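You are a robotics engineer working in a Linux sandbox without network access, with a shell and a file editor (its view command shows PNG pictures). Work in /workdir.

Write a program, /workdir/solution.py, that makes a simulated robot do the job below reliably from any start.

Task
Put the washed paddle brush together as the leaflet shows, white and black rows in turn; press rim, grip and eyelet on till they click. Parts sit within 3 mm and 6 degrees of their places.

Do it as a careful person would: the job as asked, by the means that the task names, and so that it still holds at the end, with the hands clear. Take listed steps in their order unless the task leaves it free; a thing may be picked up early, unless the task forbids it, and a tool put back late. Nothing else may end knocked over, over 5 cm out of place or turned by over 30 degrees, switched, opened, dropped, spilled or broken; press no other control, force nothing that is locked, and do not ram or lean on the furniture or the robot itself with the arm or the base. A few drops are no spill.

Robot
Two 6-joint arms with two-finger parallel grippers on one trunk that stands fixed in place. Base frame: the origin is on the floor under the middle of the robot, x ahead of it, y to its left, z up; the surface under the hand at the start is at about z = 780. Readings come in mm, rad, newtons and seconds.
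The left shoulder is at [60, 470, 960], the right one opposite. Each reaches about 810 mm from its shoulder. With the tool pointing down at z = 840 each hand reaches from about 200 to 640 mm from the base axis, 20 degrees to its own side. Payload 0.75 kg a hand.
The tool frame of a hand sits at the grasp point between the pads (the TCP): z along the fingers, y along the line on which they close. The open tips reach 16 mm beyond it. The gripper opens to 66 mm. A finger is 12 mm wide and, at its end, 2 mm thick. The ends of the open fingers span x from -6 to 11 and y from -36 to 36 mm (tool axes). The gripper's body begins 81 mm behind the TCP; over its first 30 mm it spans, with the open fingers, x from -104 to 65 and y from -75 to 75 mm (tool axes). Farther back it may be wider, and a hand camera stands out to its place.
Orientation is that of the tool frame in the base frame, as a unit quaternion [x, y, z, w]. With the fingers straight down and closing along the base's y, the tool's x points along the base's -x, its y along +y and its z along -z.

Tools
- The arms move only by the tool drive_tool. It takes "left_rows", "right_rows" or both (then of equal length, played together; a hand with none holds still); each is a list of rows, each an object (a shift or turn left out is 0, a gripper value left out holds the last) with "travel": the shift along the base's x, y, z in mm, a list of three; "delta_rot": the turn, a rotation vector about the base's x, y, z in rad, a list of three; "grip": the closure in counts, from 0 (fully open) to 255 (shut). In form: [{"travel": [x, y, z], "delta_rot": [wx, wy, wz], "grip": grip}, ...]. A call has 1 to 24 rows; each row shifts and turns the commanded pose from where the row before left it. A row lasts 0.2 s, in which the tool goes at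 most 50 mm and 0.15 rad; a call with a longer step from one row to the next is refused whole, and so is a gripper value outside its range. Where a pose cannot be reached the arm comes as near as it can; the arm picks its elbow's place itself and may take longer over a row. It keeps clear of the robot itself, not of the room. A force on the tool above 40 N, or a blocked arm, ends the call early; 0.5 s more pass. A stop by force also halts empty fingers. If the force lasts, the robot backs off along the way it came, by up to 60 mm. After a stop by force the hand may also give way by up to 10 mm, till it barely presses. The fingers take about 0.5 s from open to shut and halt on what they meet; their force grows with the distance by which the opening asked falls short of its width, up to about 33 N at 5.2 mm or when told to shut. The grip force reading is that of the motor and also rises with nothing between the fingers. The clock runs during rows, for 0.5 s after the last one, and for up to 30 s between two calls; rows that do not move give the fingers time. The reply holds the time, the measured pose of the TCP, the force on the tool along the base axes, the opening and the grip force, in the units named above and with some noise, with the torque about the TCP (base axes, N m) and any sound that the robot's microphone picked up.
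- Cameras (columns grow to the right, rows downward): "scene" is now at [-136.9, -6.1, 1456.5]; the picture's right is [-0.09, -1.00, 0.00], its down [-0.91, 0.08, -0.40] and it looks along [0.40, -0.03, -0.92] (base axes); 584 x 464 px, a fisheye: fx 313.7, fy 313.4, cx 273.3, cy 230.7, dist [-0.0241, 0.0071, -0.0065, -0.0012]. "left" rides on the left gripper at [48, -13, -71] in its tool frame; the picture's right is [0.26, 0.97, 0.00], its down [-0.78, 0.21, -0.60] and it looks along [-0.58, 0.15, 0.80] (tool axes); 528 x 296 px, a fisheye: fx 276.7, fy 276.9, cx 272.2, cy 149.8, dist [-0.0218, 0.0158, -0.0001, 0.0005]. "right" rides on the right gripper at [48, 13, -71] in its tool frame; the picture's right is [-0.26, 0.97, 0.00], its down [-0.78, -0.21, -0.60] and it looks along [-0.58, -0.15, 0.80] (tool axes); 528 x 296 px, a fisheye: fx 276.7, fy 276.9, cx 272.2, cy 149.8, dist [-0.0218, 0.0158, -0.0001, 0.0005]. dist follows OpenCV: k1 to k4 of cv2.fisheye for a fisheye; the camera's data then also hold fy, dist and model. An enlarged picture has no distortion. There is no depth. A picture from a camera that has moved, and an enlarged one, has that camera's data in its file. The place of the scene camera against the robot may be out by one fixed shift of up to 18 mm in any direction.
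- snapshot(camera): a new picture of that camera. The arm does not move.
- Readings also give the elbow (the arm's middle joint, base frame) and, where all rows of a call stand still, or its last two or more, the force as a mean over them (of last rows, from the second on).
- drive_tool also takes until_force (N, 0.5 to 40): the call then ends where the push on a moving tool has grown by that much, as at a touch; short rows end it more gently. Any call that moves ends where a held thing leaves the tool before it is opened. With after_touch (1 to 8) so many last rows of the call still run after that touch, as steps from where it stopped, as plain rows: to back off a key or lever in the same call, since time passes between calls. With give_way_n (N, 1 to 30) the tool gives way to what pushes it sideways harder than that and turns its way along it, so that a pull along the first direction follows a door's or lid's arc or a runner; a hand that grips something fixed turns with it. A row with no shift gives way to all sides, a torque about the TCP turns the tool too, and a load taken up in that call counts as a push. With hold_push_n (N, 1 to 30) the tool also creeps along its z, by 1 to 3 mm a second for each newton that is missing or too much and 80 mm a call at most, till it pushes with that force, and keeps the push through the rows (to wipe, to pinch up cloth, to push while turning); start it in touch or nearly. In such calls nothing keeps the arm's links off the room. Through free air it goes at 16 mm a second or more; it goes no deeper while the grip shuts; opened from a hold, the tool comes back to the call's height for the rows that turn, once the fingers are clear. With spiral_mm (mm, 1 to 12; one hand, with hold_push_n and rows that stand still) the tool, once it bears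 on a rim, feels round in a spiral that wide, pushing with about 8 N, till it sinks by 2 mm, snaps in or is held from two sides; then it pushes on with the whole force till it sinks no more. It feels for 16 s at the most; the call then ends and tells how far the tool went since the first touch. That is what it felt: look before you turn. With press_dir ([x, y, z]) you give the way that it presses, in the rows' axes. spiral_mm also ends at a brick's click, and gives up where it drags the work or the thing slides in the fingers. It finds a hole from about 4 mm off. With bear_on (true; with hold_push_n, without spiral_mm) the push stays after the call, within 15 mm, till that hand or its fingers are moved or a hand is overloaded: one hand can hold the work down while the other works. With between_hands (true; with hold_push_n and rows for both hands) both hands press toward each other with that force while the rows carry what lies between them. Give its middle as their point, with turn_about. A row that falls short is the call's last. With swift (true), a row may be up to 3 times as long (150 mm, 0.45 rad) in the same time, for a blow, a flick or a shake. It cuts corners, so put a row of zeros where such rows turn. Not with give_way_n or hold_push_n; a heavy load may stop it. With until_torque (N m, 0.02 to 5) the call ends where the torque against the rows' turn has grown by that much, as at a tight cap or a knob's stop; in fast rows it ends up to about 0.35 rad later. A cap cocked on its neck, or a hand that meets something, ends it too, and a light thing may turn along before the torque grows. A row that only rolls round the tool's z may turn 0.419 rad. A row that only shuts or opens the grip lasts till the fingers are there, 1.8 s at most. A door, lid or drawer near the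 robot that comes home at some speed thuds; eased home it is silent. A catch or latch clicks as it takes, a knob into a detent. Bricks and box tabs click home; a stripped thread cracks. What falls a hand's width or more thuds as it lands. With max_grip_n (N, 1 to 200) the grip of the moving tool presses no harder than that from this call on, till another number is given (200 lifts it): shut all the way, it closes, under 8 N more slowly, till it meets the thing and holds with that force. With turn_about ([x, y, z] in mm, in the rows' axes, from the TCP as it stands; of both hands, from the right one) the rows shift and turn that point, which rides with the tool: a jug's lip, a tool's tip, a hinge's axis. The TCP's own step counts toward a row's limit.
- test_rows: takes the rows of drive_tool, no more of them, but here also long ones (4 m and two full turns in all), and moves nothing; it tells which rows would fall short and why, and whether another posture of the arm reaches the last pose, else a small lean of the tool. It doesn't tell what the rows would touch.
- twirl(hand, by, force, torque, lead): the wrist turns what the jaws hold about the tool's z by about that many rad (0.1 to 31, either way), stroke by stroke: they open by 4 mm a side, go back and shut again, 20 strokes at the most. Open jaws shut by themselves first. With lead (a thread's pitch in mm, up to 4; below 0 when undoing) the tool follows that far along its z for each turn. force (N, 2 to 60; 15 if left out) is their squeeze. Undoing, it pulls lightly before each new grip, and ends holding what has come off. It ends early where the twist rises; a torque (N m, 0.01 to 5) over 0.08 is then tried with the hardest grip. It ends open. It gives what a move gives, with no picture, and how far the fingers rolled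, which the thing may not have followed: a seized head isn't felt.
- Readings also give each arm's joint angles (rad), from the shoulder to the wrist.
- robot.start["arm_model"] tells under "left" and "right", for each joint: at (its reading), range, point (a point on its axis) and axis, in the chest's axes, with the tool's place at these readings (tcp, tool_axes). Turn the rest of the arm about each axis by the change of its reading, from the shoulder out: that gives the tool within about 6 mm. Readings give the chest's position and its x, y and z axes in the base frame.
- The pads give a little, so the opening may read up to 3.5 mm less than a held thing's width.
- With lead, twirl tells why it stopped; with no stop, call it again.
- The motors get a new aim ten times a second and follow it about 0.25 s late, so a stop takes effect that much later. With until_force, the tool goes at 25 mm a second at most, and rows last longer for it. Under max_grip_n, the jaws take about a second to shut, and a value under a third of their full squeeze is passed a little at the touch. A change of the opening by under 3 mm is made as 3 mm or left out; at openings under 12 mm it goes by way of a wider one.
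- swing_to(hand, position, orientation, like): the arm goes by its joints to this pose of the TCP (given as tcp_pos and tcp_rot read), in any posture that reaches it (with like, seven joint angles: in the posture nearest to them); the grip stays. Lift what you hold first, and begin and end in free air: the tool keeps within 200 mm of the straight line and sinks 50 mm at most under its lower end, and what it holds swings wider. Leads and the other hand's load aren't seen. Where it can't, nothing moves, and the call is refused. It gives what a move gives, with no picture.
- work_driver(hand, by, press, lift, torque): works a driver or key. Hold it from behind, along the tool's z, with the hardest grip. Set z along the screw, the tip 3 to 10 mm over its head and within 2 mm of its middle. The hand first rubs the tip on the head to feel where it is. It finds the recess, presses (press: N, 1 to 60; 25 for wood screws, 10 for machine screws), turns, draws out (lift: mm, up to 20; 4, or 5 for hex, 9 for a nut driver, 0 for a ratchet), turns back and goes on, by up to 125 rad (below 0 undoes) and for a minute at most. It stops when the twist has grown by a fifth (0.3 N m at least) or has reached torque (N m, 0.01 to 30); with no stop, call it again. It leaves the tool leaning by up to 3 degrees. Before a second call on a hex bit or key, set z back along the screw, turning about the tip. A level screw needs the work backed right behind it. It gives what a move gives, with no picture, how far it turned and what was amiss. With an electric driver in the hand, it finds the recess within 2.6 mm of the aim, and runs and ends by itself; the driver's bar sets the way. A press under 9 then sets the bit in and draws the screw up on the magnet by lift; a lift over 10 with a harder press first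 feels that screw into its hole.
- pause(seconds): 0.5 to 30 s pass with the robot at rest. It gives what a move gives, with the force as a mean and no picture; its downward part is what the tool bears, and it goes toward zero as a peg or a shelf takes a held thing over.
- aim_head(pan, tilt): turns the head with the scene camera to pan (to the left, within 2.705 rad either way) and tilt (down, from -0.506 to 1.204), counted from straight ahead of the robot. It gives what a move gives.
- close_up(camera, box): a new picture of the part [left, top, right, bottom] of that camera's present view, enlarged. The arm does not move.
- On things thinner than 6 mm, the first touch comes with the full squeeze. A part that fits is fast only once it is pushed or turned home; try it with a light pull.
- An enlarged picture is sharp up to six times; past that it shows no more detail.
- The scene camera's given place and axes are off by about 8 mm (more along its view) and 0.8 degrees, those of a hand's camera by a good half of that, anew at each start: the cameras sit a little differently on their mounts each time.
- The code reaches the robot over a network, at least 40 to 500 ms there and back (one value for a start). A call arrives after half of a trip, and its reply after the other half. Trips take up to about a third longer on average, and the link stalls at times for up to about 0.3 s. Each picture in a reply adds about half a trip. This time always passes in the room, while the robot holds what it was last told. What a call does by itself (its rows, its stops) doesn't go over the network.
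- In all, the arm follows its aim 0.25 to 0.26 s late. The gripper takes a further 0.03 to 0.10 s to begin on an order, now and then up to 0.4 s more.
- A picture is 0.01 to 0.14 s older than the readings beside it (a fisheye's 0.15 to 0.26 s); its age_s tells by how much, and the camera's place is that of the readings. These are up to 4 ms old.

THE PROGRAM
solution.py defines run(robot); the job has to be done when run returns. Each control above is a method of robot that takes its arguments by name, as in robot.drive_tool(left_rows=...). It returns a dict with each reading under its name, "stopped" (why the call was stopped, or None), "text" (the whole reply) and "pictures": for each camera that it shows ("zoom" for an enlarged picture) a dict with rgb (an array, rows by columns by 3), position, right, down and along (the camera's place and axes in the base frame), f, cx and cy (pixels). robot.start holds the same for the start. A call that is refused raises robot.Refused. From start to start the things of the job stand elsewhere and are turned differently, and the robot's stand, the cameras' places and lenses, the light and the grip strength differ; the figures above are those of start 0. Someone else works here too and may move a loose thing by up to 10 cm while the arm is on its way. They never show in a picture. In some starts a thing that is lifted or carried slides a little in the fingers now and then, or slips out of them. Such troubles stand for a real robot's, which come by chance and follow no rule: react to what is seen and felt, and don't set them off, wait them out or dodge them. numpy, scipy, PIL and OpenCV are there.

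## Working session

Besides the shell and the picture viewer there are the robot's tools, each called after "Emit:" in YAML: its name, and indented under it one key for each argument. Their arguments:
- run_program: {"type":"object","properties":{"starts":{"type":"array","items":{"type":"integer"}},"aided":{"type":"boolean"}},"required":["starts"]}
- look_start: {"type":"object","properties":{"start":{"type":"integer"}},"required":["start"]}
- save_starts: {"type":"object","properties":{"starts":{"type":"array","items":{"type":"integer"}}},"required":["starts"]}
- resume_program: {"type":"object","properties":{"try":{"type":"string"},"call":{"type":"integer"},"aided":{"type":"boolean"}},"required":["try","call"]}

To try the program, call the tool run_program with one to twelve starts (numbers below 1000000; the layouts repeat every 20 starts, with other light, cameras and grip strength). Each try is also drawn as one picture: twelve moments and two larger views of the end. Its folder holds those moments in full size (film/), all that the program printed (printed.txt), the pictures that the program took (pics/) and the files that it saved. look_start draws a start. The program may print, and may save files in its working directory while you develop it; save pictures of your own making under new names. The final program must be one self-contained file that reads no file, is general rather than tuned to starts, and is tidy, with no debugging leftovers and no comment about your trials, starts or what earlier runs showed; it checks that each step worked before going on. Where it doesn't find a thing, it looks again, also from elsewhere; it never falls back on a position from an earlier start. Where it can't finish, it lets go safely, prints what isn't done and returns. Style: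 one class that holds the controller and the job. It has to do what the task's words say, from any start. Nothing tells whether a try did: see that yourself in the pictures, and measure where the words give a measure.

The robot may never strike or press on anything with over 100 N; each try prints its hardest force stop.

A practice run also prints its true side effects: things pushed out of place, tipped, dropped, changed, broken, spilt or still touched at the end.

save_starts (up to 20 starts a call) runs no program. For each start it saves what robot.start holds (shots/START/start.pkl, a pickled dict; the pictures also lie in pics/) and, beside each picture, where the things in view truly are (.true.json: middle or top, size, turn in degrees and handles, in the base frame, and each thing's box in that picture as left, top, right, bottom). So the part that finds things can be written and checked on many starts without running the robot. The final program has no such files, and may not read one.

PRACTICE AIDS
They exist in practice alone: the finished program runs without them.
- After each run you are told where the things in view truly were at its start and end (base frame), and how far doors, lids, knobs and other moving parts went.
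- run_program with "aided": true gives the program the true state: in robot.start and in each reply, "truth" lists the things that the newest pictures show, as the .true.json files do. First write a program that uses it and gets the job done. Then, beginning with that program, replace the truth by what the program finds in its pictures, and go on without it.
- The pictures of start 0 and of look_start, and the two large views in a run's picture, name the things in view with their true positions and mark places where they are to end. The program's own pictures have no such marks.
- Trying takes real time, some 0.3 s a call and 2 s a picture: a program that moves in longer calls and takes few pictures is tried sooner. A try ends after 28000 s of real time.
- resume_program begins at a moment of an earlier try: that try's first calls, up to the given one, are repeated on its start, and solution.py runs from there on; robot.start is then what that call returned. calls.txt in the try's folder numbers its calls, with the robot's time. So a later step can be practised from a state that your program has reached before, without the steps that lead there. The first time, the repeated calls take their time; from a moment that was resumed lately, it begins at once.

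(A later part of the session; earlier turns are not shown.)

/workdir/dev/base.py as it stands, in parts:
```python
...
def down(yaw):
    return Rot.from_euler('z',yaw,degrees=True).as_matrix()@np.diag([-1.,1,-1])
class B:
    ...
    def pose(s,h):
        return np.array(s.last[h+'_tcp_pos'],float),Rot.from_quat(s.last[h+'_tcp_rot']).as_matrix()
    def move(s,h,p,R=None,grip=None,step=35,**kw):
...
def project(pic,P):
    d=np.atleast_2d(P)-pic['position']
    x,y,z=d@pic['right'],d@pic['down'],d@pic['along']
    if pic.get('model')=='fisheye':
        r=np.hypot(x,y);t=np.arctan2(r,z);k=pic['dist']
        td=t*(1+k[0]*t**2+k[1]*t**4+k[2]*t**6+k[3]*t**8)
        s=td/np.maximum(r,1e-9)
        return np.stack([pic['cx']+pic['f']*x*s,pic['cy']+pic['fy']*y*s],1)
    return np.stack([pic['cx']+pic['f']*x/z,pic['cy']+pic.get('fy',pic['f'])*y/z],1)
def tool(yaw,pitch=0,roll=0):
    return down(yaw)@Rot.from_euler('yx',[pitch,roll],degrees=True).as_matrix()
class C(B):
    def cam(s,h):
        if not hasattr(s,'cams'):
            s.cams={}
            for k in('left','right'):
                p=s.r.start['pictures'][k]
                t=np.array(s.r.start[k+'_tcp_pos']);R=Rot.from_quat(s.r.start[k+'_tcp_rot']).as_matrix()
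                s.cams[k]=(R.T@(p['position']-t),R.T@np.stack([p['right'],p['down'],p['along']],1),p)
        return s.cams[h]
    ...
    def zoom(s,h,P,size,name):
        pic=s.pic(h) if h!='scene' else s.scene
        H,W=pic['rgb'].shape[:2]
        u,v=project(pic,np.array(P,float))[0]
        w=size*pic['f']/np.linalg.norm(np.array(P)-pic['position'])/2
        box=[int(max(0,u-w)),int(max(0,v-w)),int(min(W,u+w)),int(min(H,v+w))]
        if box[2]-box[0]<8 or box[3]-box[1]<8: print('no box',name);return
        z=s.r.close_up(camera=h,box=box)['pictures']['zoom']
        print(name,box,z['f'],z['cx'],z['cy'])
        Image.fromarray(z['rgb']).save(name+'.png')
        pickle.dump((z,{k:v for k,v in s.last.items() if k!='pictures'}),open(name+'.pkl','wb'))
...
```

```bash
cd /workdir; cat > dev/vis0.py <<'E'
import numpy as np, cv2, pickle
from types import SimpleNamespace as NS
from scipy.spatial.transform import Rotation as Rot
def frame(p=(0,0,0),R=None):
    T=np.eye(4);T[:3,3]=p
    if R is not None:T[:3,:3]=R
    return T
def rz(d):return Rot.from_euler('z',d,degrees=True).as_matrix()
def app(T,P):return np.asarray(P,float)@T[:3,:3].T+T[:3,3]
inv=np.linalg.inv
def view(z):
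    R=Rot.from_matrix(np.stack([z['right'],z['down'],z['along']],1)).as_matrix()
    return NS(rgb=z['rgb'],f=z['f'],c=np.array([z['cx'],z['cy']]),T=frame(z['position'],R))
def proj(v,Pc):return v.c+v.f*Pc[...,:2]/Pc[...,2:]
def rectify(v,Tco,z,x0,x1,y0,y1,s):
    X,Y=np.meshgrid(np.arange(x0,x1,1/s),np.arange(y1,y0,-1/s))
    uv=proj(v,app(Tco,np.stack([X,Y,X*0+z],-1))).astype('f4')
    im=cv2.remap(v.rgb,uv[...,0],uv[...,1],cv2.INTER_CUBIC)
    im=np.clip(im*(235/np.percentile(im,99.5)),0,255).astype('u1')
    for x in range(int(np.ceil(x0/5))*5,int(x1),5):
        u=int(round((x-x0)*s));cv2.line(im,(u,0),(u,12 if x%10 else 24),(255,255,0),1)
        if x%10==0:cv2.putText(im,str(x),(u+2,24),0,0.4,(255,255,0),1)
    for y in range(int(np.ceil(y0/5))*5,int(y1),5):
        u=int(round((y1-y)*s));cv2.line(im,(0,u),(12 if y%10 else 24,u),(255,255,0),1)
        if y%10==0:cv2.putText(im,str(y),(12,u-2),0,0.4,(255,255,0),1)
    return im
def line(a,b,n):
    a,b=np.array(a,float),np.array(b,float);t=(np.arange(n)+.5)/n
    return a+t[:,None]*(b-a),np.tile((b-a)/np.linalg.norm(b-a),(n,1))
def arc(c,r,a0,a1,n):
    t=np.radians(a0+(a1-a0)*(np.arange(n)+.5)/n)
    return np.array(c)+r*np.stack([np.cos(t),np.sin(t),0*t],1),np.stack([-np.sin(t),np.cos(t),0*t],1)
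def cat(*L):return np.vstack([l[0] for l in L]),np.vstack([l[1] for l in L])
def rrect(cx,a,b,r,z,na,nb,nr):
    L=[line([cx+a,-b+r,z],[cx+a,b-r,z],nb),line([cx+a-r,b,z],[cx-a+r,b,z],na),line([cx-a,b-r,z],[cx-a,-b+r,z],nb),line([cx-a+r,-b,z],[cx+a-r,-b,z],na)]
    if nr:L+=[arc([cx+sx*(a-r),sy*(b-r),z],r,k*90,k*90+90,nr) for k,(sx,sy) in enumerate([(1,1),(-1,1),(-1,-1),(1,-1)])]
    return cat(*L)
def visible(P,eye,boxes):
    d=eye-P;ok=np.ones(len(P),bool)
    for b in boxes:
        lo=np.array(b[0::2])+.2;hi=np.array(b[1::2])-.2
        t0=(lo-P)/d;t1=(hi-P)/d
        ok&=~(np.maximum(np.minimum(t0,t1).max(1),0)<np.minimum(np.maximum(t0,t1).min(1),1))
    return ok
def measure(v,Tco,P,T,rng,mask=None):
    Pc=app(Tco,P);u=proj(v,Pc);t=proj(v,app(Tco,P+.1*T))-u;t/=np.linalg.norm(t,axis=1)[:,None];n=np.stack([t[:,1],-t[:,0]],1)
    s=np.arange(-rng-1,rng+1.01,.5)
    if not hasattr(v,'sm'):v.sm=cv2.GaussianBlur(v.rgb.astype('f4'),(0,0),.8)
    pr=0
    for k in(-3,-1.5,0,1.5,3):
        g=(u[:,None]+n[:,None]*s[None,:,None]+t[:,None]*k).astype('f4')
        pr=pr+cv2.remap(v.sm,g[...,0],g[...,1],cv2.INTER_LINEAR,borderMode=cv2.BORDER_REPLICATE)/5
    g=np.linalg.norm(pr[:,2:]-pr[:,:-2],axis=2);s=s[1:-1]
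    w=np.sqrt(g)*np.exp(-.5*(s/(rng*.7))**2);w[:,1:-1]*=(g[:,1:-1]>=g[:,2:])&(g[:,1:-1]>=g[:,:-2]);w[:,[0,-1]]=0
    i=np.clip(w.argmax(1),1,len(s)-2);k=np.arange(len(P));a,b,c=g[k,i-1],g[k,i],g[k,i+1]
    off=s[i]+.25*(a-c)/np.minimum(a-2*b+c,-1e-6)
    ok=(w.max(1)>0)&(b>2)&(u>4).all(1)&(u<v.rgb.shape[0]-4).all(1)
    if mask is not None:
        ui=np.clip(u.round().astype(int),0,v.rgb.shape[0]-1);ok&=~mask[ui[:,1],ui[:,0]]
    return u+n*off[:,None],n,np.minimum(b/8,1)*ok
def bump(T,x):return T@frame(x[:3],Rot.from_rotvec(x[3:]).as_matrix())
def pnp(v,P,U,T0=None):
    K=np.array([[v.f,0,v.c[0]],[0,v.f,v.c[1]],[0,0,1]])
    ok,r,t=cv2.solvePnP(np.array(P,float),np.array(U,float),K,None,flags=cv2.SOLVEPNP_SQPNP)
    return frame(t.ravel(),cv2.Rodrigues(r)[0])
def draw(v,Tco,P,s=1.5):
    im=cv2.resize(np.clip(v.rgb*(235/np.percentile(v.rgb,99.5)),0,255).astype('u1'),None,fx=s,fy=s,interpolation=cv2.INTER_CUBIC)
    for u in proj(v,app(Tco,P)):
        x,y=np.round((u+.5)*s-.5).astype(int)
        if 0<=x<im.shape[1] and 0<=y<im.shape[0]:im[y,x]=(0,255,0)
    return im
def save(name,ims,cols):
    h=max(i.shape[0] for i in ims);w=max(i.shape[1] for i in ims)
    W=np.zeros((h*((len(ims)+cols-1)//cols),w*cols,3),'u1')
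    for k,i in enumerate(ims):W[h*(k//cols):h*(k//cols)+i.shape[0],w*(k%cols):w*(k%cols)+i.shape[1]]=i
    cv2.imwrite(name,W[...,::-1])
from scipy.optimize import least_squares
def bundle(views,Ts,model,par,free,ranges,masks=None,sig=.5):
    par=dict(par)
    for rng in ranges:
        P,T,B=model(par);obs=[]
        for k,(v,Tc) in enumerate(zip(views,Ts)):
            vis=visible(P,inv(Tc)[:3,3],B)
            u,n,w=measure(v,Tc,P,T,rng,None if masks is None else masks[k]);obs.append((u,n,w*vis))
        p0=np.array([par[k] for k in free],float)
        def res(x):
            q=dict(par);q.update(zip(free,p0+x[:len(free)]));P=model(q)[0];r=[x[:len(free)]*.3]
            for k,(v,Tc,(u,n,w)) in enumerate(zip(views,Ts,obs)):
                Tk=bump(Tc,x[len(free)+6*k:][:6]);m=w>0
                r.append((((proj(v,app(Tk,P[m]))-u[m])*n[m]).sum(1))*np.sqrt(w[m]))
            return np.concatenate(r)
        s=least_squares(res,np.zeros(len(free)+6*len(views)),loss='cauchy',f_scale=max(sig,rng/6),x_scale=np.r_[np.ones(len(free)),np.tile([1,1,1,.02,.02,.02],len(views))],max_nfev=15)
        par.update(zip(free,p0+s.x[:len(free)]));Ts=[bump(Tc,s.x[len(free)+6*k:][:6]) for k,Tc in enumerate(Ts)]
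    print('median res',np.median(np.abs(s.fun)).round(2),{k:round(float(par[k]),2) for k in free})
    return Ts,par
def load(run,name):
    z,r=pickle.load(open(f'runs/{run}/{name}.pkl','rb'));v=view(z);v.r=r;return v
def dark(v,t=.3):
    g=cv2.GaussianBlur(v.rgb.astype('f4'),(0,0),1.5).max(2);m=(g<t*np.percentile(g,95)).astype('u1')
    return cv2.dilate(cv2.morphologyEx(m,cv2.MORPH_OPEN,np.ones((21,21))),np.ones((13,13)))>0
E
cat > dev/m_body.py <<'E'
from vis0 import *
def model(p):
    g=lambda k:p[k]
    L=[rrect(0,52,29,g('R'),g('zh'),40,20,4),rrect(0,g('a'),g('b'),g('r'),g('zh'),40,20,3),rrect(0,g('a'),g('b'),g('r'),g('zf'),40,20,0),rrect(0,52,29,g('R'),0,20,10,0)]
    B=[(-52,52,-22,22,0,g('zf')),(-45,45,-29,29,0,g('zf')),(-48,48,g('b'),29,0,g('zh')),(-48,48,-29,-g('b'),0,g('zh')),(g('a'),52,-25,25,0,g('zh')),(-52,-g('a'),-25,25,0,g('zh')),(-70,-53,-12,12,0,11)]
    return (*cat(*L),B)
par=dict(R=7,zh=7,a=48.5,b=25.5,r=3.5,zf=3)
C={'head0':[(66,146),(469,235),(437,409),None],'head1':[(76,436),(163,83),(379,132),(239,457)],'head2':[(59,102),(487,196),(444,342),(113,281)],'head3':[(98,385),(171,113),(420,165),(260,418)]}
views=[];Ts=[]
for n,c in C.items():
    v=load('004_start0',n);views.append(v)
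    Tw=frame([510,-6,780],rz(-90));T0=inv(v.T)@Tw
    P=np.array([[52,-29,7],[-52,-29,7],[-52,29,7],[52,29,7]],float)
    if n=='head0':c[3]=(88,352)
    if n in('head1','head3'):c=[c[0],c[1],c[2],c[3]]
    Ts.append(pnp(v,P,c))
M=[dark(v) for v in views]
Ts,par=bundle(views,Ts,model,par,[],[10,6],M)
Ts,par=bundle(views,Ts,model,par,list(par),[5,3,3,2],M)
for v,T in zip(views,Ts):
    W=v.T@T;print(W[:3,3].round(1),np.degrees(Rot.from_matrix(W[:3,:3]@rz(90)).as_rotvec()).round(1))
P,T,B=model(par)
save('v/a.png',[draw(v,Tc,P[visible(P,inv(Tc)[:3,3],B)]) for v,Tc in zip(views,Ts)],2)
pickle.dump(Ts,open('v/headT.pkl','wb'))
E
PYTHONPATH=dev python3 dev/m_body.py
```

```text
Traceback (most recent call last):
  File "/workdir/dev/m_body.py", line 1, in <module>
    from vis0 import *
  File "/workdir/dev/vis0.py", line 1, in <module>
    import numpy as np, cv2, pickle
ModuleNotFoundError: No module named 'cv2'
```

View /workdir/v/a.png

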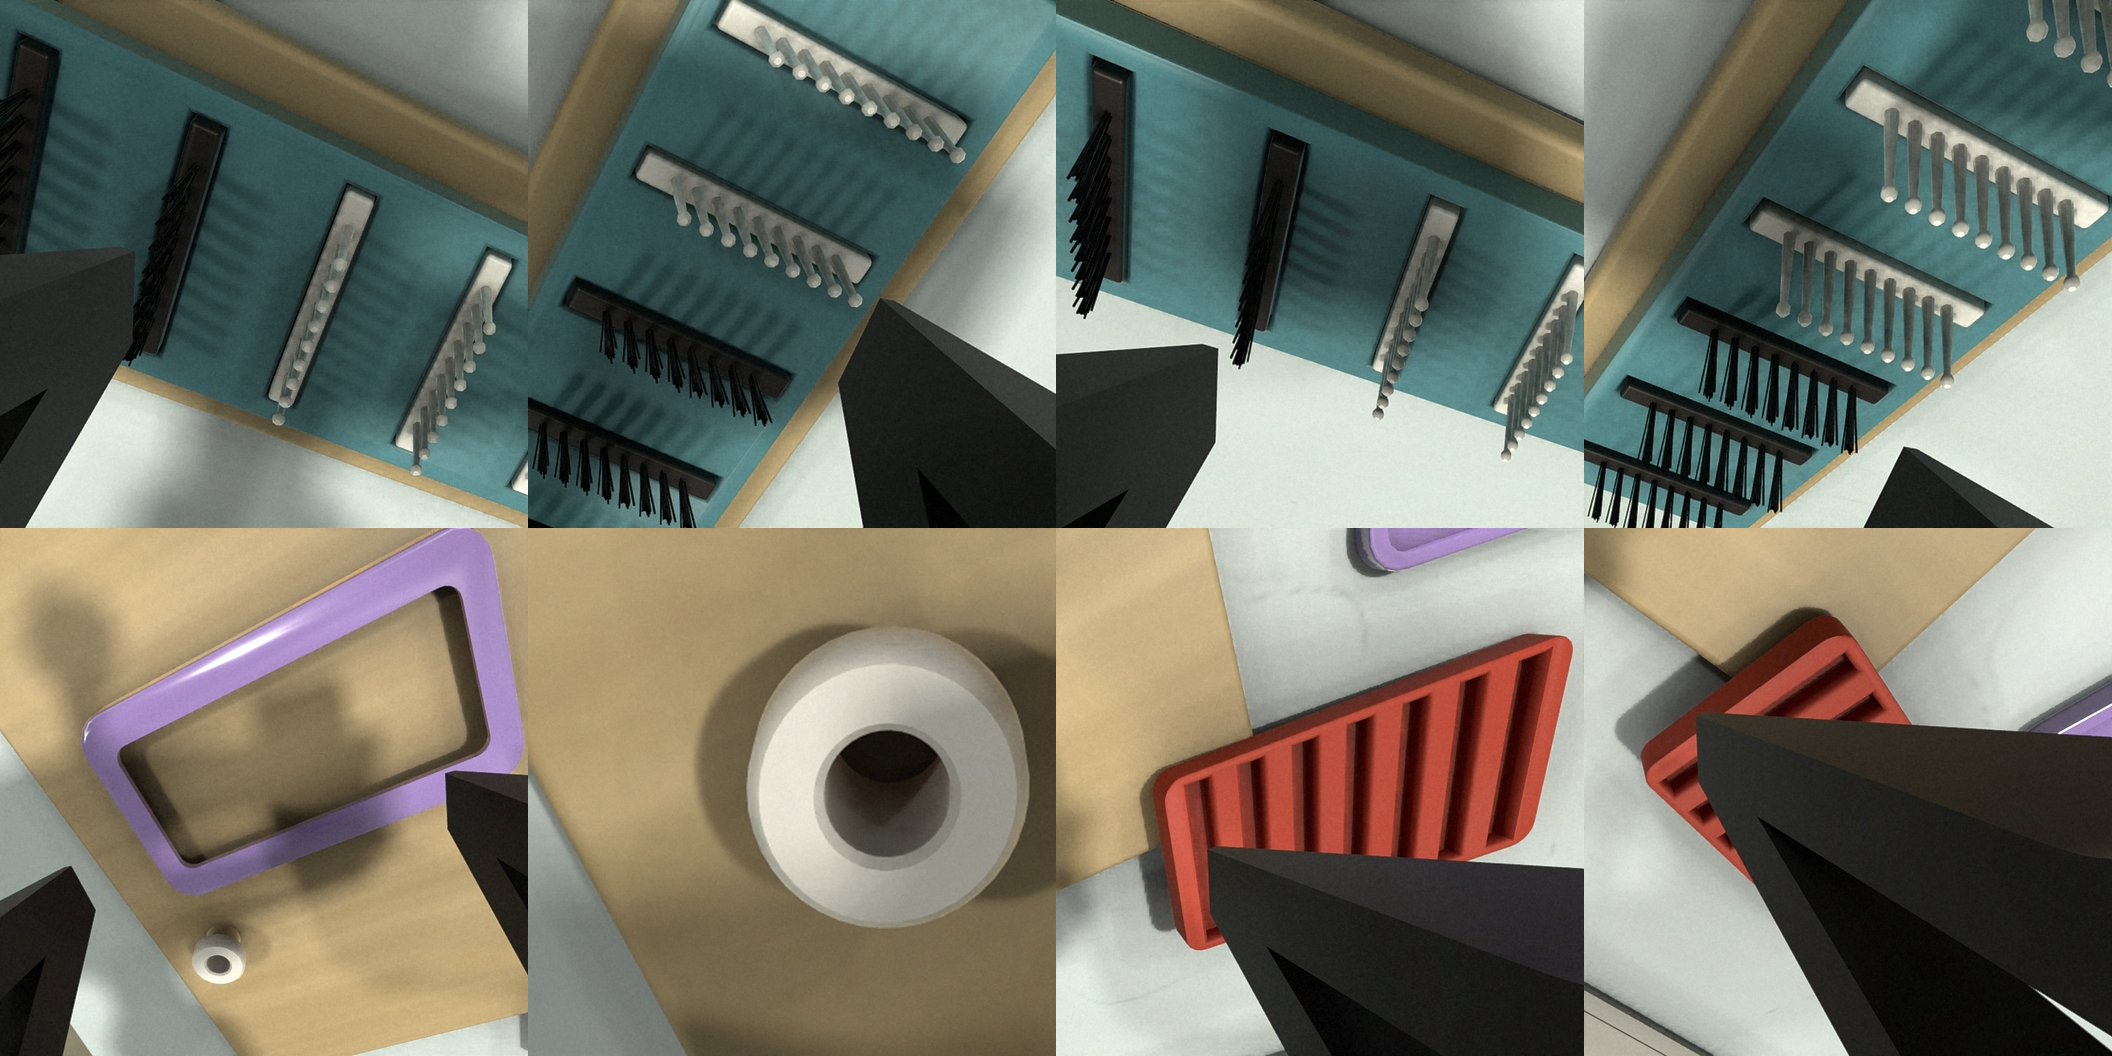

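```bash
cd /workdir; rm v/a.png; python3 dev/m_body.py
```

```text
median res 1.08 {}
median res 0.2 {'R': 9.06, 'zh': 7.55, 'a': 48.7, 'b': 26.06, 'r': 5.94, 'zf': 4.6}
[509.5 -17.7 779.7] [-1.9 -1.7  2.6]
[504.4 -16.2 774.2] [-6.4  5.1 -1. ]
[508.6 -10.7 774.4] [-2.7  2.3  1.9]
[508.2 -10.5 786.3] [-2.9  2.1  2.6]
```

View /workdir/v/a.png

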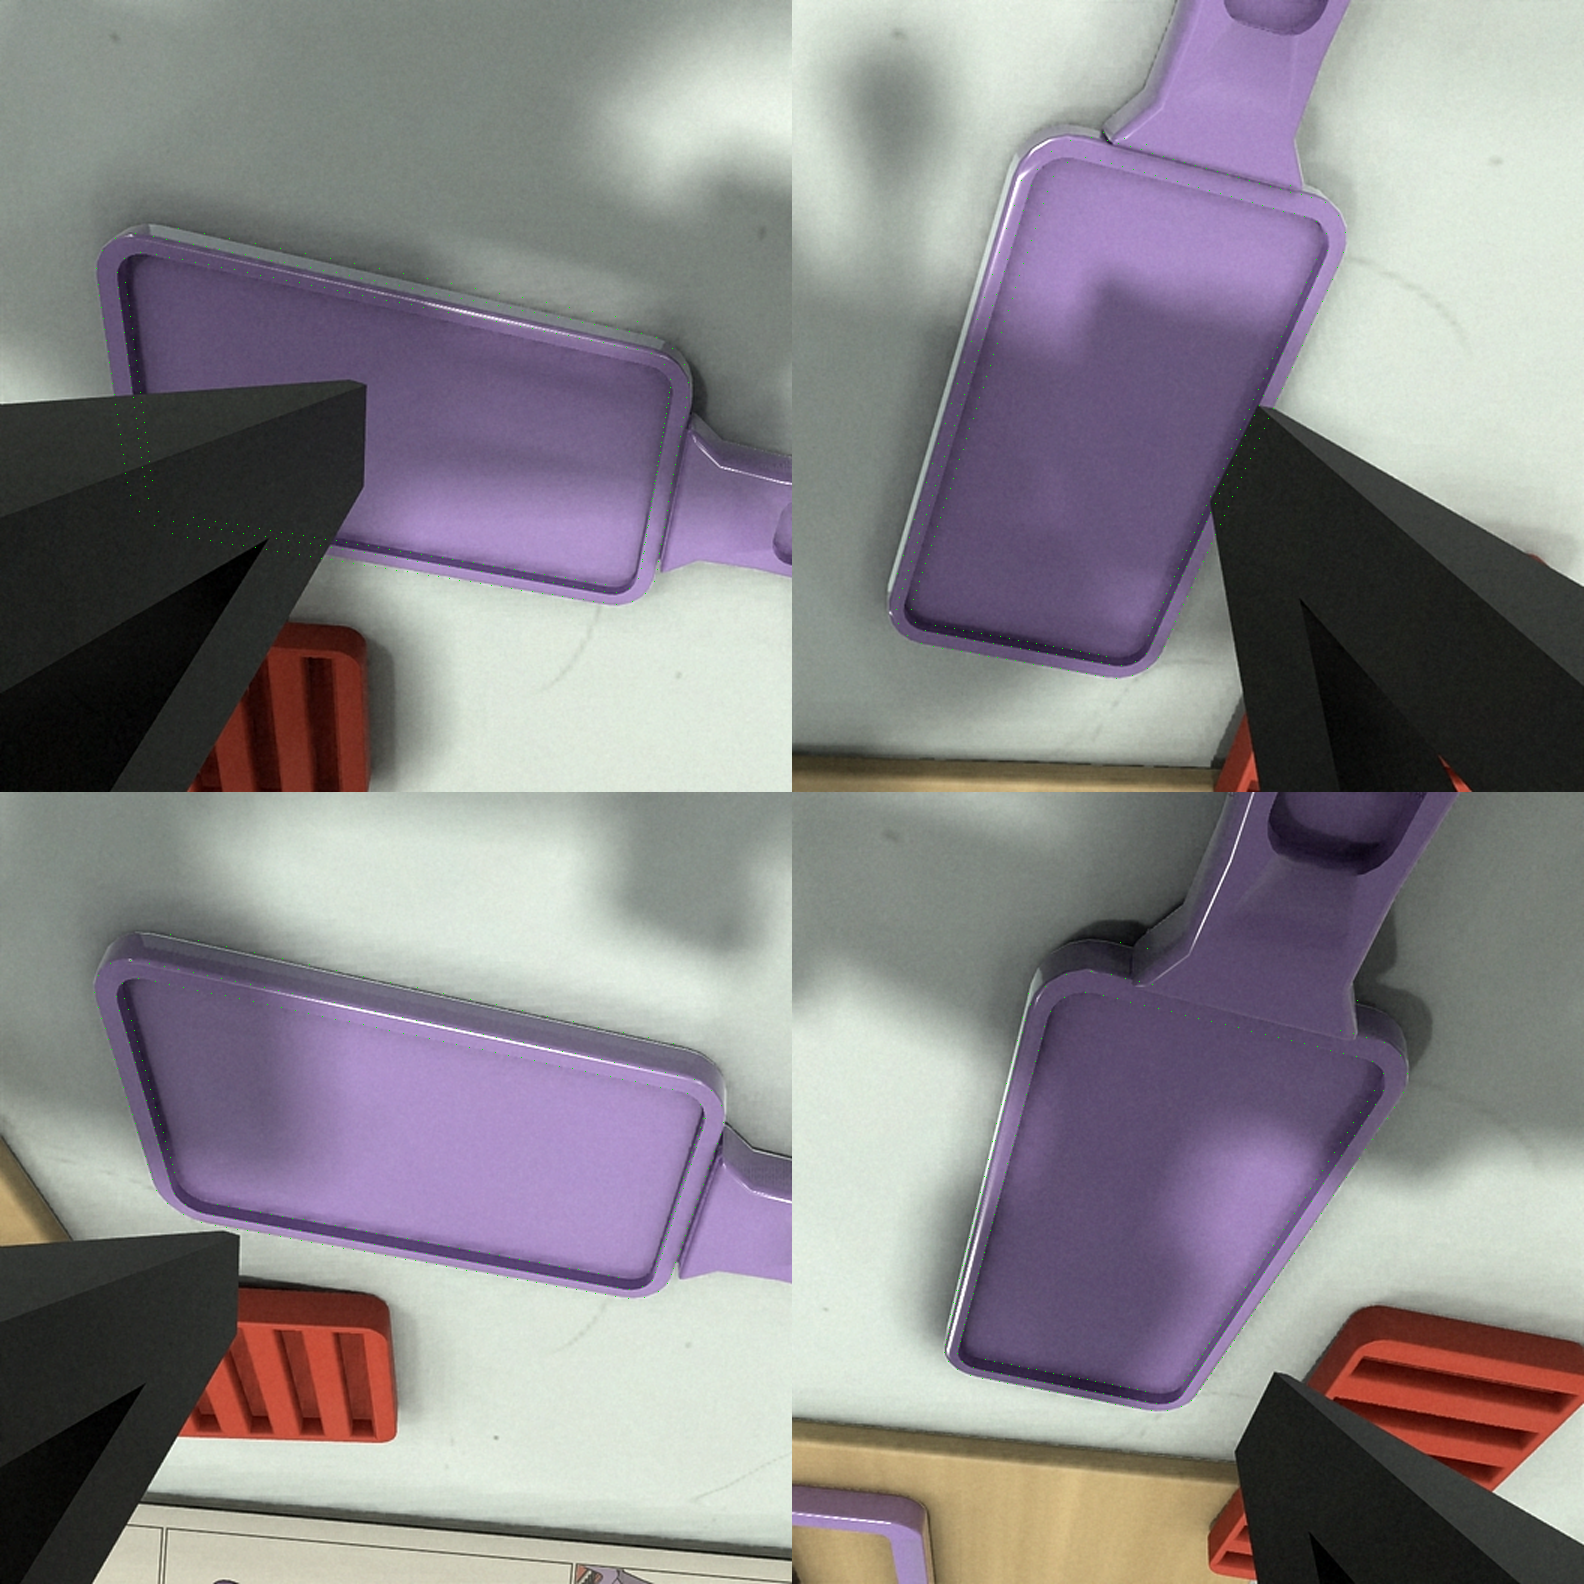

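```bash
cd /workdir; cat > dev/ctl0.py <<'E'
class D(C):
    SH={'left':np.array([60,470,960.]),'right':np.array([60,-470,960.])}
    def reach(s,h,p,R):
        return np.linalg.norm(np.array(p)-199.7*R[:,2]-s.SH[h])
    def az(s,h,p):
        d=np.array(p)-s.SH[h];return np.degrees(np.arctan2(d[1],d[0]))
    def go(s,h,p,R,**kw):
        assert s.reach(h,p,R)<598,(p,s.reach(h,p,R))
        s.move(h,p,R,**kw)
        if s.last['stopped']: print(s.last['stopped']);s.cmd[h]=s.pose(h)
        e=np.linalg.norm(s.pose(h)[0]-s.cmd[h][0])
        if e>14:print('desync',e,s.last['text'][:300]);s.cmd[h]=s.pose(h)
    def see(s,h,P,dyaw,pitch,dist,size,name,off=20):
        c,A,_=s.cam(h)
        R=tool(s.az(h,P)+dyaw,pitch)
        ray=A@np.array([0,-np.sin(np.radians(off)),np.cos(np.radians(off))])
        t=np.array(P)-R@(c+dist*ray)
        low=min((t+R@np.array(v))[2] for v in[(-104,0,-81),(65,0,-81),(0,0,16),(75,0,-71)])
        if s.reach(h,t,R)>595 or low<818: print('skip',name,round(s.reach(h,t,R)),round(low));return
        p0,R0=s.cmd[h]
        ang=np.linalg.norm(Rot.from_matrix(R@R0.T).as_rotvec())
        if ang>2.0:
            mid=(p0+t)/2;mid[2]=max(mid[2],870);Rm=tool(s.az(h,P))
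            if s.reach(h,mid,Rm)<595:s.go(h,mid,Rm)
        s.go(h,t,R);s.last=s.r.pause(seconds=0.5)
        s.zoom(h,P,size,name)
E
sed -i "s/^        print(name,box/        if VERB: print(name,box/; s/^        Image.fromarray(z\['rgb'\]).save(name+'.png')/        pass/" dev/base.py
cat dev/base.py dev/kin.py dev/ctl0.py > solution.py; cat >> solution.py <<'E'
def run(robot):
    b=D(robot)
    b.go('left',[280,450,1000],down(0));b.go('right',[280,-450,1000],down(0))
    robot.aim_head(pan=0,tilt=0.85)
    r=robot.snapshot(camera='scene');b.scene=r['pictures']['scene'];tr=r['truth']+robot.start['truth']
    W={t['name']:t for t in tr[::-1]}
    def at(n,dx=0):
        t=W[n];return np.array(t['centre'])+dx*np.array([np.cos(np.radians(t['yaw'])),np.sin(np.radians(t['yaw'])),0])
    pickle.dump(tr,open('truth.pkl','wb'))
    bx=at('brush parts board')[0]
    k=0
    for x in(bx-60,bx+170):
        for y in(-300,-60,180):
            b.zoom('scene',[x,y+at('drying rack')[1]-200,785],330,f'sc{k}');k+=1
    b.zoom('scene',at('paddle brush body'),250,'scbody')
    for h in('left','right'):
        b.go(h,[bx,at('drying rack')[1]+(170 if h=='left' else -330),900],tool(-30 if h=='left' else 30))
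        for g in(0,100,190,255):
            b.go(h,*b.cmd[h],grip=g);b.last=robot.pause(seconds=.5)
            p,R=b.pose(h);b.zoom(h,p+R@[0,0,5],b.last[h+'_finger_gap']+30,f'fin_{h}{g}')
        b.go(h,*b.cmd[h],grip=0)
        b.go(h,[280,450 if h=='left' else -450,1000],down(0))
    V=[(0,0),(70,-10),(-70,-10),(0,-30),(150,15),(-150,15)]
    todo=[('body',at('paddle brush body'),200,250),('handle',at('paddle brush body',-60),130,130),('head',at('paddle brush body',60),130,130),('rack',at('drying rack')+[0,0,8],130,130)]
    todo+=[(n.split()[-1],at(n),d,z) for n,d,z in[('slotted cushion',130,125),('brush rim',135,130),('handle grip',125,90),('hanging eyelet',125,45)] if n in W]
    for h in('left','right'):
        for n,P,d,z in todo:
            if (P[1]>0)!=(h=='left'):continue
            p=P+[0,0,110];Rr=tool(b.az(h,P),-20);b.go(h,p,Rr)
            for i,(dy,pi) in enumerate(V): b.see(h,P,dy,pi,d,z,f'{n}{i}')
            b.go(h,p,Rr)
        log=[]
        for rad in(400,560):
            u=np.array([0.66,-0.75 if h=='left' else 0.75,0]);v=np.array([-u[1],u[0],0]);P=b.SH[h]+rad*u;P[2]=850;R=tool(0)
            b.go(h,P+[0,0,30],R)
            rng=np.random.default_rng(0)
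            for i in range(10):
                off=rng.normal(size=3)*[1,1,0]*(i>3)
                cur=b.cmd[h][0];rows=[]
                for w in[P+[0,0,22]+7*u+6*v,P+[0,0,18],P+[0,0,9],P]:
                    rows.append({'travel':(w+off-cur).tolist()});cur=w+off
                b.last=robot.drive_tool(**{h+'_rows':rows});b.cmd[h]=(cur,R)
                e=b.pose(h)[0]-cur;log.append(('ilc',rad,[round(float(x),2) for x in(e@u,e@v,e[2])],b.last[h+'_tcp_rot']))
                if i%3==0:
                    b.last=robot.pause(seconds=1.5);e=b.pose(h)[0]-cur;log.append(('  wait',rad,[round(float(x),2) for x in(e@u,e@v,e[2])],b.last[h+'_tcp_rot']))
                if i%3!=2:
                    b.go(h,cur-[0,0,5],R);e=b.pose(h)[0]-b.cmd[h][0];log.append(('  down',rad,[round(float(x),2) for x in(e@u,e@v,e[2])],b.last[h+'_tcp_rot']))
        open(f'ilc_{h}.txt','w').write('\n'.join(map(str,log)))
        b.go(h,[280,450 if h=='left' else -450,1000],down(0))
    b.go('right',[330,-90,950],tool(0),grip=150)
    for i,(yaw,tgt) in enumerate([(0,0),(90,0),(45,0)]):
        b.go('right',[330,-90,950],tool(yaw))
        b.go('left',[330,130,925],tool(-90,-50));b.last=robot.pause(seconds=.5)
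        b.zoom('left',[330,-90,1000],240,f'hand{i}');b.zoom('left',[330,-90,955],75,f'tips{i}')
E
```

```text
(no output)
```

Emit:
run_program:
  starts: [3,6,16]
  aided: true

```text
start 3: the program crashed; ended at 335 s after 244 calls; force stops 0; side effects: none; picture: runs/007_start3/film.png
truly, at the start (base frame, mm): paddle brush body middle [405.0, 46.0, 785.0], turned -103.0 degrees; pin row middle [335.0, 377.0, 803.0], turned -91.0 degrees; bristle row middle [332.0, 269.0, 802.0], turned -91.0 degrees; pin row middle [334.0, 350.0, 803.0], turned -91.0 degrees; bristle row middle [331.0, 242.0, 802.0], turned -91.0 degrees; pin row middle [333.0, 323.0, 803.0], turned -91.0 degrees; bristle row middle [331.0, 215.0, 802.0], turned -91.0 degrees; pin row middle [333.0, 296.0, 803.0], turned -91.0 degrees; slotted cushion middle [307.0, -20.0, 785.0], turned 73.0 degrees; brush rim middle [368.0, -185.0, 793.0], turned -90.0 degrees; handle grip middle [228.0, -252.0, 786.0], turned -34.0 degrees; hanging eyelet middle [283.0, -113.0, 796.0], turned -145.0 degrees; drying rack middle [333.0, 296.0, 788.0], turned -91.0 degrees; hairbrush middle [574.0, 340.0, 796.0], turned 1.0 degrees; hair clump middle [646.0, 342.0, 814.0]; hairbrush middle [563.0, 486.0, 796.0], turned 9.0 degrees
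truly, at the end (base frame, mm): paddle brush body middle [405.0, 46.0, 785.0], turned -103.0 degrees; pin row middle [335.0, 377.0, 803.0], turned -91.0 degrees; bristle row middle [332.0, 269.0, 802.0], turned -91.0 degrees; pin row middle [334.0, 350.0, 803.0], turned -91.0 degrees; bristle row middle [331.0, 242.0, 802.0], turned -91.0 degrees; pin row middle [333.0, 323.0, 803.0], turned -91.0 degrees; bristle row middle [331.0, 215.0, 802.0], turned -91.0 degrees; pin row middle [333.0, 296.0, 803.0], turned -91.0 degrees; slotted cushion middle [307.0, -20.0, 785.0], turned 73.0 degrees; brush rim middle [368.0, -185.0, 793.0], turned -90.0 degrees; handle grip middle [228.0, -252.0, 786.0], turned -34.0 degrees; hanging eyelet middle [283.0, -113.0, 796.0], turned -145.0 degrees; brush parts board middle [380.0, -185.0, 787.0], turned -90.0 degrees; drying rack middle [333.0, 296.0, 788.0], turned -91.0 degrees; hairbrush middle [563.0, 486.0, 796.0], turned 9.0 degrees; brush leaflet middle [641.0, 13.0, 913.0], turned -86.0 degrees
joint angles: [0.789, 0.473, 0.0, 1.705, 0.035, 0.698, 3.056]
left_elbow: [194.0, 334.9, 11
desync 14.609214543630053 time_s: 122.1
left_tcp_pos: [336.3, 290.1, 865.2]
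left_tcp_rot: [0.778, 0.625, -0.055, 0.038]
left_ft_force: [-0.2, -0.1, 1.9]
left_moment: [0.08, 0.1, -0.05]
left_finger_gap: 66.0
left_grasp_force: 0.1
left_joint angles: [0.497, 0.105, 0.0, 2.149, 0.171, 0.871, -1.4]
left_elbow: [139.9, 427.0, 1251
desync 15.789950598722807 time_s: 136.7
left_tcp_pos: [314.1, 308.2, 840.4]
left_tcp_rot: [0.948, -0.295, 0.11, 0.041]
left_ft_force: [2.1, -0.8, -1.2]
left_moment: [0.02, 0.08, 0.01]
left_finger_gap: 66.0
left_grasp_force: 0.0
left_joint angles: [0.552, -0.007, 0.0, 2.431, 0.051, 0.483, 3.047]
left_elbow: [108.9, 439.9, 126
skip head4 506 818
skip head5 502 818
skip cushion4 455 818
skip cushion5 451 818
desync 14.969463689570897 time_s: 276.5
left_tcp_pos: [280.9, 449.9, 1002.6]
left_tcp_rot: [0.001, 1.0, -0.003, -0.017]
left_ft_force: [0.2, -0.1, 0.2]
left_moment: [-0.02, 0.02, 0.02]
left_finger_gap: 66.0
left_grasp_force: 0.1
left_joint angles: [0.086, -0.414, 0.0, 2.175, 0.007, 1.414, 0.08]
left_elbow: [-6.0, 476.0, 1258
skip grip4 223 814
skip grip5 219 814
desync 68.97427056518978 time_s: 334.2
left_tcp_pos: [280.9, 450.0, 1002.8]
left_tcp_rot: [0.001, 1.0, -0.003, -0.016]
left_ft_force: [-0.2, 0.4, -0.3]
left_moment: [-0.01, 0.02, -0.03]
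left_finger_gap: 66.0
left_grasp_force: 0.0
left_joint angles: [0.084, -0.415, 0.0, 2.175, 0.007, 1.414, 0.08]
left_elbow: [-6.0, 476.0, 12
desync 79.4718818199242 time_s: 335.0
left_tcp_pos: [280.9, 450.0, 1002.8]
left_tcp_rot: [0.001, 1.0, -0.003, -0.016]
left_ft_force: [0.2, -0.6, 0.0]
left_moment: [0.01, -0.02, 0.02]
left_finger_gap: 66.0
left_grasp_force: 0.0
left_joint angles: [0.084, -0.415, 0.0, 2.175, 0.007, 1.414, 0.08]
left_elbow: [-6.0, 476.0, 1258
Traceback (most recent call last):
  File "solution.py", line 165, in run
    b.last=robot.drive_tool(**{h+'_rows':rows});b.cmd[h]=(cur,R)
           ~~~~~~~~~~~~~~~~^^^^^^^^^^^^^^^^^^^^
Refused: row 1 steps farther than a row can; nothing moved

start 6: the program crashed; ended at 29 s after 26 calls; force stops 0; side effects: none; picture: runs/007_start6/film.png
truly, at the start (base frame, mm): paddle brush body middle [510.0, 55.0, 785.0], turned -90.0 degrees; pin row middle [378.0, 377.0, 803.0], turned -84.0 degrees; bristle row middle [389.0, 269.0, 802.0], turned -84.0 degrees; pin row middle [381.0, 350.0, 803.0], turned -84.0 degrees; bristle row middle [391.0, 242.0, 802.0], turned -84.0 degrees; pin row middle [383.0, 323.0, 803.0], turned -84.0 degrees; bristle row middle [394.0, 215.0, 802.0], turned -84.0 degrees; pin row middle [386.0, 296.0, 803.0], turned -84.0 degrees; slotted cushion middle [425.0, 104.0, 785.0], turned 103.0 degrees; brush rim middle [468.0, -188.0, 793.0], turned -91.0 degrees; handle grip middle [581.0, -73.0, 786.0], turned 18.0 degrees; hanging eyelet middle [583.0, 91.0, 788.0], turned -122.0 degrees; drying rack middle [386.0, 296.0, 788.0], turned -84.0 degrees; brush parts board middle [480.0, -188.0, 787.0], turned -91.0 degrees; hairbrush middle [674.0,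 340.0, 796.0], turned 1.0 degrees; hairbrush middle [663.0, 486.0, 796.0], turned 9.0 degrees
truly, at the end (base frame, mm): paddle brush body middle [510.0, 55.0, 785.0], turned -90.0 degrees; pin row middle [378.0, 377.0, 803.0], turned -84.0 degrees; bristle row middle [389.0, 269.0, 802.0], turned -84.0 degrees; pin row middle [381.0, 350.0, 803.0], turned -84.0 degrees; bristle row middle [391.0, 242.0, 802.0], turned -84.0 degrees; pin row middle [383.0, 323.0, 803.0], turned -84.0 degrees; bristle row middle [394.0, 215.0, 802.0], turned -84.0 degrees; pin row middle [386.0, 296.0, 803.0], turned -84.0 degrees; slotted cushion middle [425.0, 104.0, 785.0], turned 103.0 degrees; brush rim middle [468.0, -188.0, 793.0], turned -91.0 degrees; handle grip middle [581.0, -73.0, 786.0], turned 18.0 degrees; drying rack middle [386.0, 296.0, 788.0], turned -84.0 degrees; tail comb middle [345.0, -570.0, 759.0], turned -82.0 degrees; brush parts board middle [480.0, -188.0, 787.0], turned -91.0 degrees; sideboard top drawer middle [492.0, 452.0, 640.0], slid to 0.0 (shut 0.0, open 400.0)
truly, parts that move: sideboard top drawer slides from 0 (shut) to 400 (open) mm: 0 at the start, 0 to 0 on the way, 0 at the end
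Traceback (most recent call last):
  File "solution.py", line 140, in run
    b.go(h,[bx,at('drying rack')[1]+(170 if h=='left' else -330),900],tool(-30 if h=='left' else 30))
    ~~~~^^^^^^^^^^^^^^^^^^^^^^^^^^^^^^^^^^^^^^^^^^^^^^^^^^^^^^^^^^^^^^^^^^^^^^^^^^^^^^^^^^^^^^^^^^^^^
  File "solution.py", line 105, in go
    assert s.reach(h,p,R)<598,(p,s.reach(h,p,R))
           ^^^^^^^^^^^^^^^^^^
AssertionError: ([np.float64(480.0), np.float64(-34.0), 900], np.float64(621.2987123759392))

start 16: the program ran to its end; ended at 463 s after 290 calls; force stops 0; side effects: none; picture: runs/007_start16/film.png
truly, at the start (base frame, mm): paddle brush body middle [412.0, 28.0, 785.0], turned -65.0 degrees; pin row middle [303.0, 375.0, 803.0], turned -92.0 degrees; bristle row middle [300.0, 267.0, 802.0], turned -92.0 degrees; pin row middle [302.0, 348.0, 803.0], turned -92.0 degrees; bristle row middle [299.0, 240.0, 802.0], turned -92.0 degrees; pin row middle [302.0, 321.0, 803.0], turned -92.0 degrees; bristle row middle [299.0, 213.0, 802.0], turned -92.0 degrees; pin row middle [301.0, 294.0, 803.0], turned -92.0 degrees; slotted cushion middle [486.0, 10.0, 789.0], turned -49.0 degrees; brush rim middle [368.0, -185.0, 793.0], turned -90.0 degrees; handle grip middle [252.0, -64.0, 786.0], turned -158.0 degrees; hanging eyelet middle [232.0, -130.0, 788.0], turned -25.0 degrees; brush parts board middle [380.0, -185.0, 787.0], turned -90.0 degrees; drying rack middle [301.0, 294.0, 788.0], turned -92.0 degrees; brush leaflet middle [665.0, -28.0, 913.0], turned -94.0 degrees; hairbrush middle [574.0, 340.0, 796.0], turned 1.0 degrees
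truly, at the end (base frame, mm): paddle brush body middle [412.0, 28.0, 785.0], turned -65.0 degrees; pin row middle [303.0, 375.0, 803.0], turned -92.0 degrees; bristle row middle [300.0, 267.0, 802.0], turned -92.0 degrees; pin row middle [302.0, 348.0, 803.0], turned -92.0 degrees; bristle row middle [299.0, 240.0, 802.0], turned -92.0 degrees; pin row middle [302.0, 321.0, 803.0], turned -92.0 degrees; bristle row middle [299.0, 213.0, 802.0], turned -92.0 degrees; pin row middle [301.0, 294.0, 803.0], turned -92.0 degrees; slotted cushion middle [487.0, 10.0, 789.0], turned -49.0 degrees; brush rim middle [368.0, -185.0, 793.0], turned -90.0 degrees; handle grip middle [252.0, -64.0, 786.0], turned -158.0 degrees; hanging eyelet middle [232.0, -130.0, 788.0], turned -25.0 degrees; brush parts board middle [380.0, -185.0, 787.0], turned -90.0 degrees; drying rack middle [301.0, 294.0, 788.0], turned -92.0 degrees; brush leaflet middle [665.0, -28.0, 913.0], turned -94.0 degrees; hairbrush middle [574.0, 340.0, 796.0], turned 1.0 degrees
180.0]
l
desync 20.269061970377443 time_s: 119.0
left_tcp_pos: [372.8, 104.7, 839.6]
left_tcp_rot: [0.889, -0.439, 0.119, 0.06]
left_ft_force: [4.3, -2.8, -1.0]
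left_moment: [0.04, 0.08, 0.02]
left_finger_gap: 66.0
left_grasp_force: 0.1
left_joint angles: [0.855, 0.445, 0.0, 1.738, 0.031, 0.689, 3.056]
left_elbow: [180.1, 332.0, 1205
desync 14.743757932176118 time_s: 142.2
left_tcp_pos: [304.4, 287.9, 865.7]
left_tcp_rot: [0.798, 0.599, -0.055, 0.038]
left_ft_force: [0.6, 0.1, 2.4]
left_moment: [0.06, 0.01, -0.06]
left_finger_gap: 66.0
left_grasp_force: 0.0
left_joint angles: [0.557, 0.031, 0.0, 2.244, 0.173, 0.841, -1.412]
left_elbow: [118.9, 434.0, 125
desync 18.287436993203432 time_s: 158.9
left_tcp_pos: [282.3, 310.3, 839.9]
left_tcp_rot: [0.941, -0.316, 0.11, 0.043]
left_ft_force: [3.2, -2.3, -2.2]
left_moment: [0.05, 0.11, 0.04]
left_finger_gap: 66.0
left_grasp_force: 0.0
left_joint angles: [0.607, -0.084, 0.0, 2.529, 0.051, 0.459, 3.056]
left_elbow: [88.0, 451.0, 1263
skip cushion0 645 827
skip cushion1 620 829
skip cushion2 624 829
desync 19.067315604255942 time_s: 171.5
left_tcp_pos: [474.7, 22.7, 823.0]
left_tcp_rot: [0.393, 0.891, -0.093, 0.21]
left_ft_force: [3.5, -5.1, -1.8]
left_moment: [0.0, 0.03, -0.02]
left_finger_gap: 66.0
left_grasp_force: 0.0
left_joint angles: [0.822, 0.77, 0.0, 1.258, 0.007, 0.653, -0.016]
left_elbow: [231.1, 286.1, 1134.
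desync 18.254375074186797 time_s: 181.9
left_tcp_pos: [471.7, 29.3, 834.4]
left_tcp_rot: [0.9, -0.428, 0.077, 0.042]
left_ft_force: [5.5, -5.9, -1.5]
left_moment: [-0.06, -0.01, 0.02]
left_finger_gap: 66.0
left_grasp_force: 0.1
left_joint angles: [0.812, 0.92, 0.0, 0.862, 0.024, 1.183, 3.058]
left_elbow: [248.9, 270.8, 1094.
desync 16.71406593262092 time_s: 189.3
left_tcp_pos: [486.4, 6.8, 915.4]
left_tcp_rot: [0.395, 0.908, -0.059, 0.126]
left_ft_force: [-4.9, 5.3, -0.9]
left_moment: [-0.08, -0.05, 0.02]
left_finger_gap: 66.0
left_grasp_force: 0.1
left_joint angles: [0.826, 0.922, 0.0, 0.606, 0.003, 1.337, 0.005]
left_elbow: [246.1, 268.1, 109
skip head0 599 822
skip head4 523 818
skip head5 520 818
desync 15.611411541487914 time_s: 315.4
left_tcp_pos: [282.5, 450.9, 1006.1]
left_tcp_rot: [0.002, 1.0, 0.003, 0.005]
left_ft_force: [1.1, 0.1, -0.7]
left_moment: [0.01, -0.01, 0.0]
left_finger_gap: 66.0
left_grasp_force: 0.1
left_joint angles: [0.093, -0.442, 0.0, 2.182, -0.007, 1.391, 0.089]
left_elbow: [-14.0, 476.9, 1257
skip grip4 391 814
skip grip5 387 814
skip eyelet4 325 816
skip eyelet5 321 816
```

```bash
cd /workdir; cat runs/007_start3/ilc_left.txt; echo;  grep ilc runs/007_start6/ilc_right.txt
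```

```text
('ilc', 400, [1.87, 1.82, 4.6], [0.003, 1.0, 0.0, -0.011])
('  wait', 400, [1.45, 1.65, 4.1], [0.003, 1.0, 0.001, -0.011])
('  down', 400, [1.55, 1.16, 4.4], [0.003, 1.0, 0.001, -0.011])
('ilc', 400, [2.35, 1.92, 4.2], [0.003, 1.0, 0.0, -0.011])
('  down', 400, [2.72, 1.73, 4.7], [0.003, 1.0, 0.001, -0.011])
('ilc', 400, [1.6, 0.46, 4.3], [0.003, 1.0, 0.0, -0.011])
('ilc', 400, [2.53, 0.3, 4.1], [0.003, 1.0, 0.0, -0.011])
('  wait', 400, [2.19, 0.07, 3.4], [0.003, 1.0, 0.001, -0.011])
('  down', 400, [2.32, 0.22, 4.4], [0.003, 1.0, 0.0, -0.011])
('ilc', 400, [1.73, 0.64, 4.4], [0.003, 1.0, 0.001, -0.011])
('  down', 400, [1.67, 0.56, 4.7], [0.003, 1.0, 0.001, -0.011])
('ilc', 400, [2.0, 1.74, 4.1], [0.002, 1.0, 0.0, -0.011])
('ilc', 400, [2.45, 1.96, 5.4], [0.002, 1.0, 0.0, -0.011])
('  wait', 400, [2.25, 1.73, 4.8], [0.002, 1.0, 0.0, -0.011])
('  down', 400, [2.16, 1.94, 4.7], [0.002, 1.0, 0.0, -0.011])
('ilc', 400, [2.26, 1.91, 3.0], [0.003, 1.0, 0.001, -0.012])
('  down', 400, [1.98, 1.9, 3.8], [0.002, 1.0, 0.001, -0.012])
('ilc', 400, [1.72, 1.81, 5.3], [0.002, 1.0, 0.001, -0.012])
('ilc', 400, [2.36, 0.35, 4.7], [0.003, 1.0, 0.0, -0.011])
('  wait', 400, [2.01, 0.26, 4.2], [0.003, 1.0, 0.0, -0.011])
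('  down', 400, [2.16, 0.12, 4.0], [0.002, 1.0, 0.0, -0.011])
('ilc', 560, [0.79, 0.9, -4.4], [0.002, 1.0, 0.004, -0.018])
('  wait', 560, [0.5, 1.02, -4.6], [0.002, 1.0, 0.004, -0.018])
('  down', 560, [0.94, 0.77, -1.5], [0.002, 1.0, 0.004, -0.016])
('ilc', 560, [-1.46, 0.61, -9.6], [0.002, 1.0, 0.009, -0.021])
('  down', 560, [0.24, 0.72, -5.1], [0.002, 1.0, 0.005, -0.017])
('ilc', 560, [-0.59, 1.45, -8.5], [0.002, 1.0, 0.008, -0.02])
('ilc', 560, [0.13, 1.35, -7.1], [0.002, 1.0, 0.007, -0.019])
('  wait', 560, [0.06, 1.28, -7.2], [0.002, 1.0, 0.007, -0.019])
('  down', 560, [0.89, 1.61, -3.7], [0.002, 1.0, 0.005, -0.017])
('ilc', 560, [-1.67, 1.91, -13.7], [0.002, 1.0, 0.011, -0.023])
('  down', 560, [-2.64, 1.56, -12.6], [0.002, 1.0, 0.011, -0.023])
('ilc', 560, [0.08, 0.91, -8.0], [0.002, 1.0, 0.007, -0.019])
('ilc', 560, [-0.86, 1.68, -9.9], [0.001, 1.0, 0.009, -0.021])
('  wait', 560, [-1.0, 1.67, -10.3], [0.001, 1.0, 0.009, -0.021])
('  down', 560, [-0.8, 1.75, -7.5], [0.001, 1.0, 0.008, -0.019])
('ilc', 560, [0.65, 1.74, -5.8], [0.002, 1.0, 0.006, -0.018])
('  down', 560, [0.28, 1.93, -5.3], [0.001, 1.0, 0.006, -0.018])
('ilc', 560, [-3.01, 1.58, -14.1], [0.001, 1.0, 0.012, -0.024])
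('ilc', 560, [-3.42, 2.24, -15.7], [0.001, 1.0, 0.012, -0.024])
('  wait', 560, [-3.57, 2.24, -15.6], [0.001, 1.0, 0.012, -0.024])
('  down', 560, [-2.64, 2.22, -11.9], [0.001, 1.0, 0.011, -0.022])grep: runs/007_start6/ilc_right.txt: No such file or directory
```

```bash
cd /workdir; cat > dev/pm.py <<'E'
import sys
from vis0 import *
run,cols,sc=sys.argv[1],int(sys.argv[2]),float(sys.argv[3])
ims=[]
for n in sys.argv[4:]:
    try:v=load(*(n.split('/') if '/' in n else (run,n)))
    except FileNotFoundError: print('no',n);continue
    im=np.clip(255*(v.rgb/np.percentile(v.rgb,99.5))**.8,0,255).astype('u1')
    im=cv2.resize(im,None,fx=sc,fy=sc,interpolation=cv2.INTER_AREA);cv2.putText(im,n,(3,14),0,.5,(255,255,0),1);ims.append(im)
save('v/a.png',ims,cols)
E
python3 dev/pm.py 007_start16 4 0.8 hand0 hand1 hand2 tips0 tips1 fin_left0 fin_left190 fin_left255 eyelet0 eyelet3 grip3 rim3
```

```text
(no output)
```

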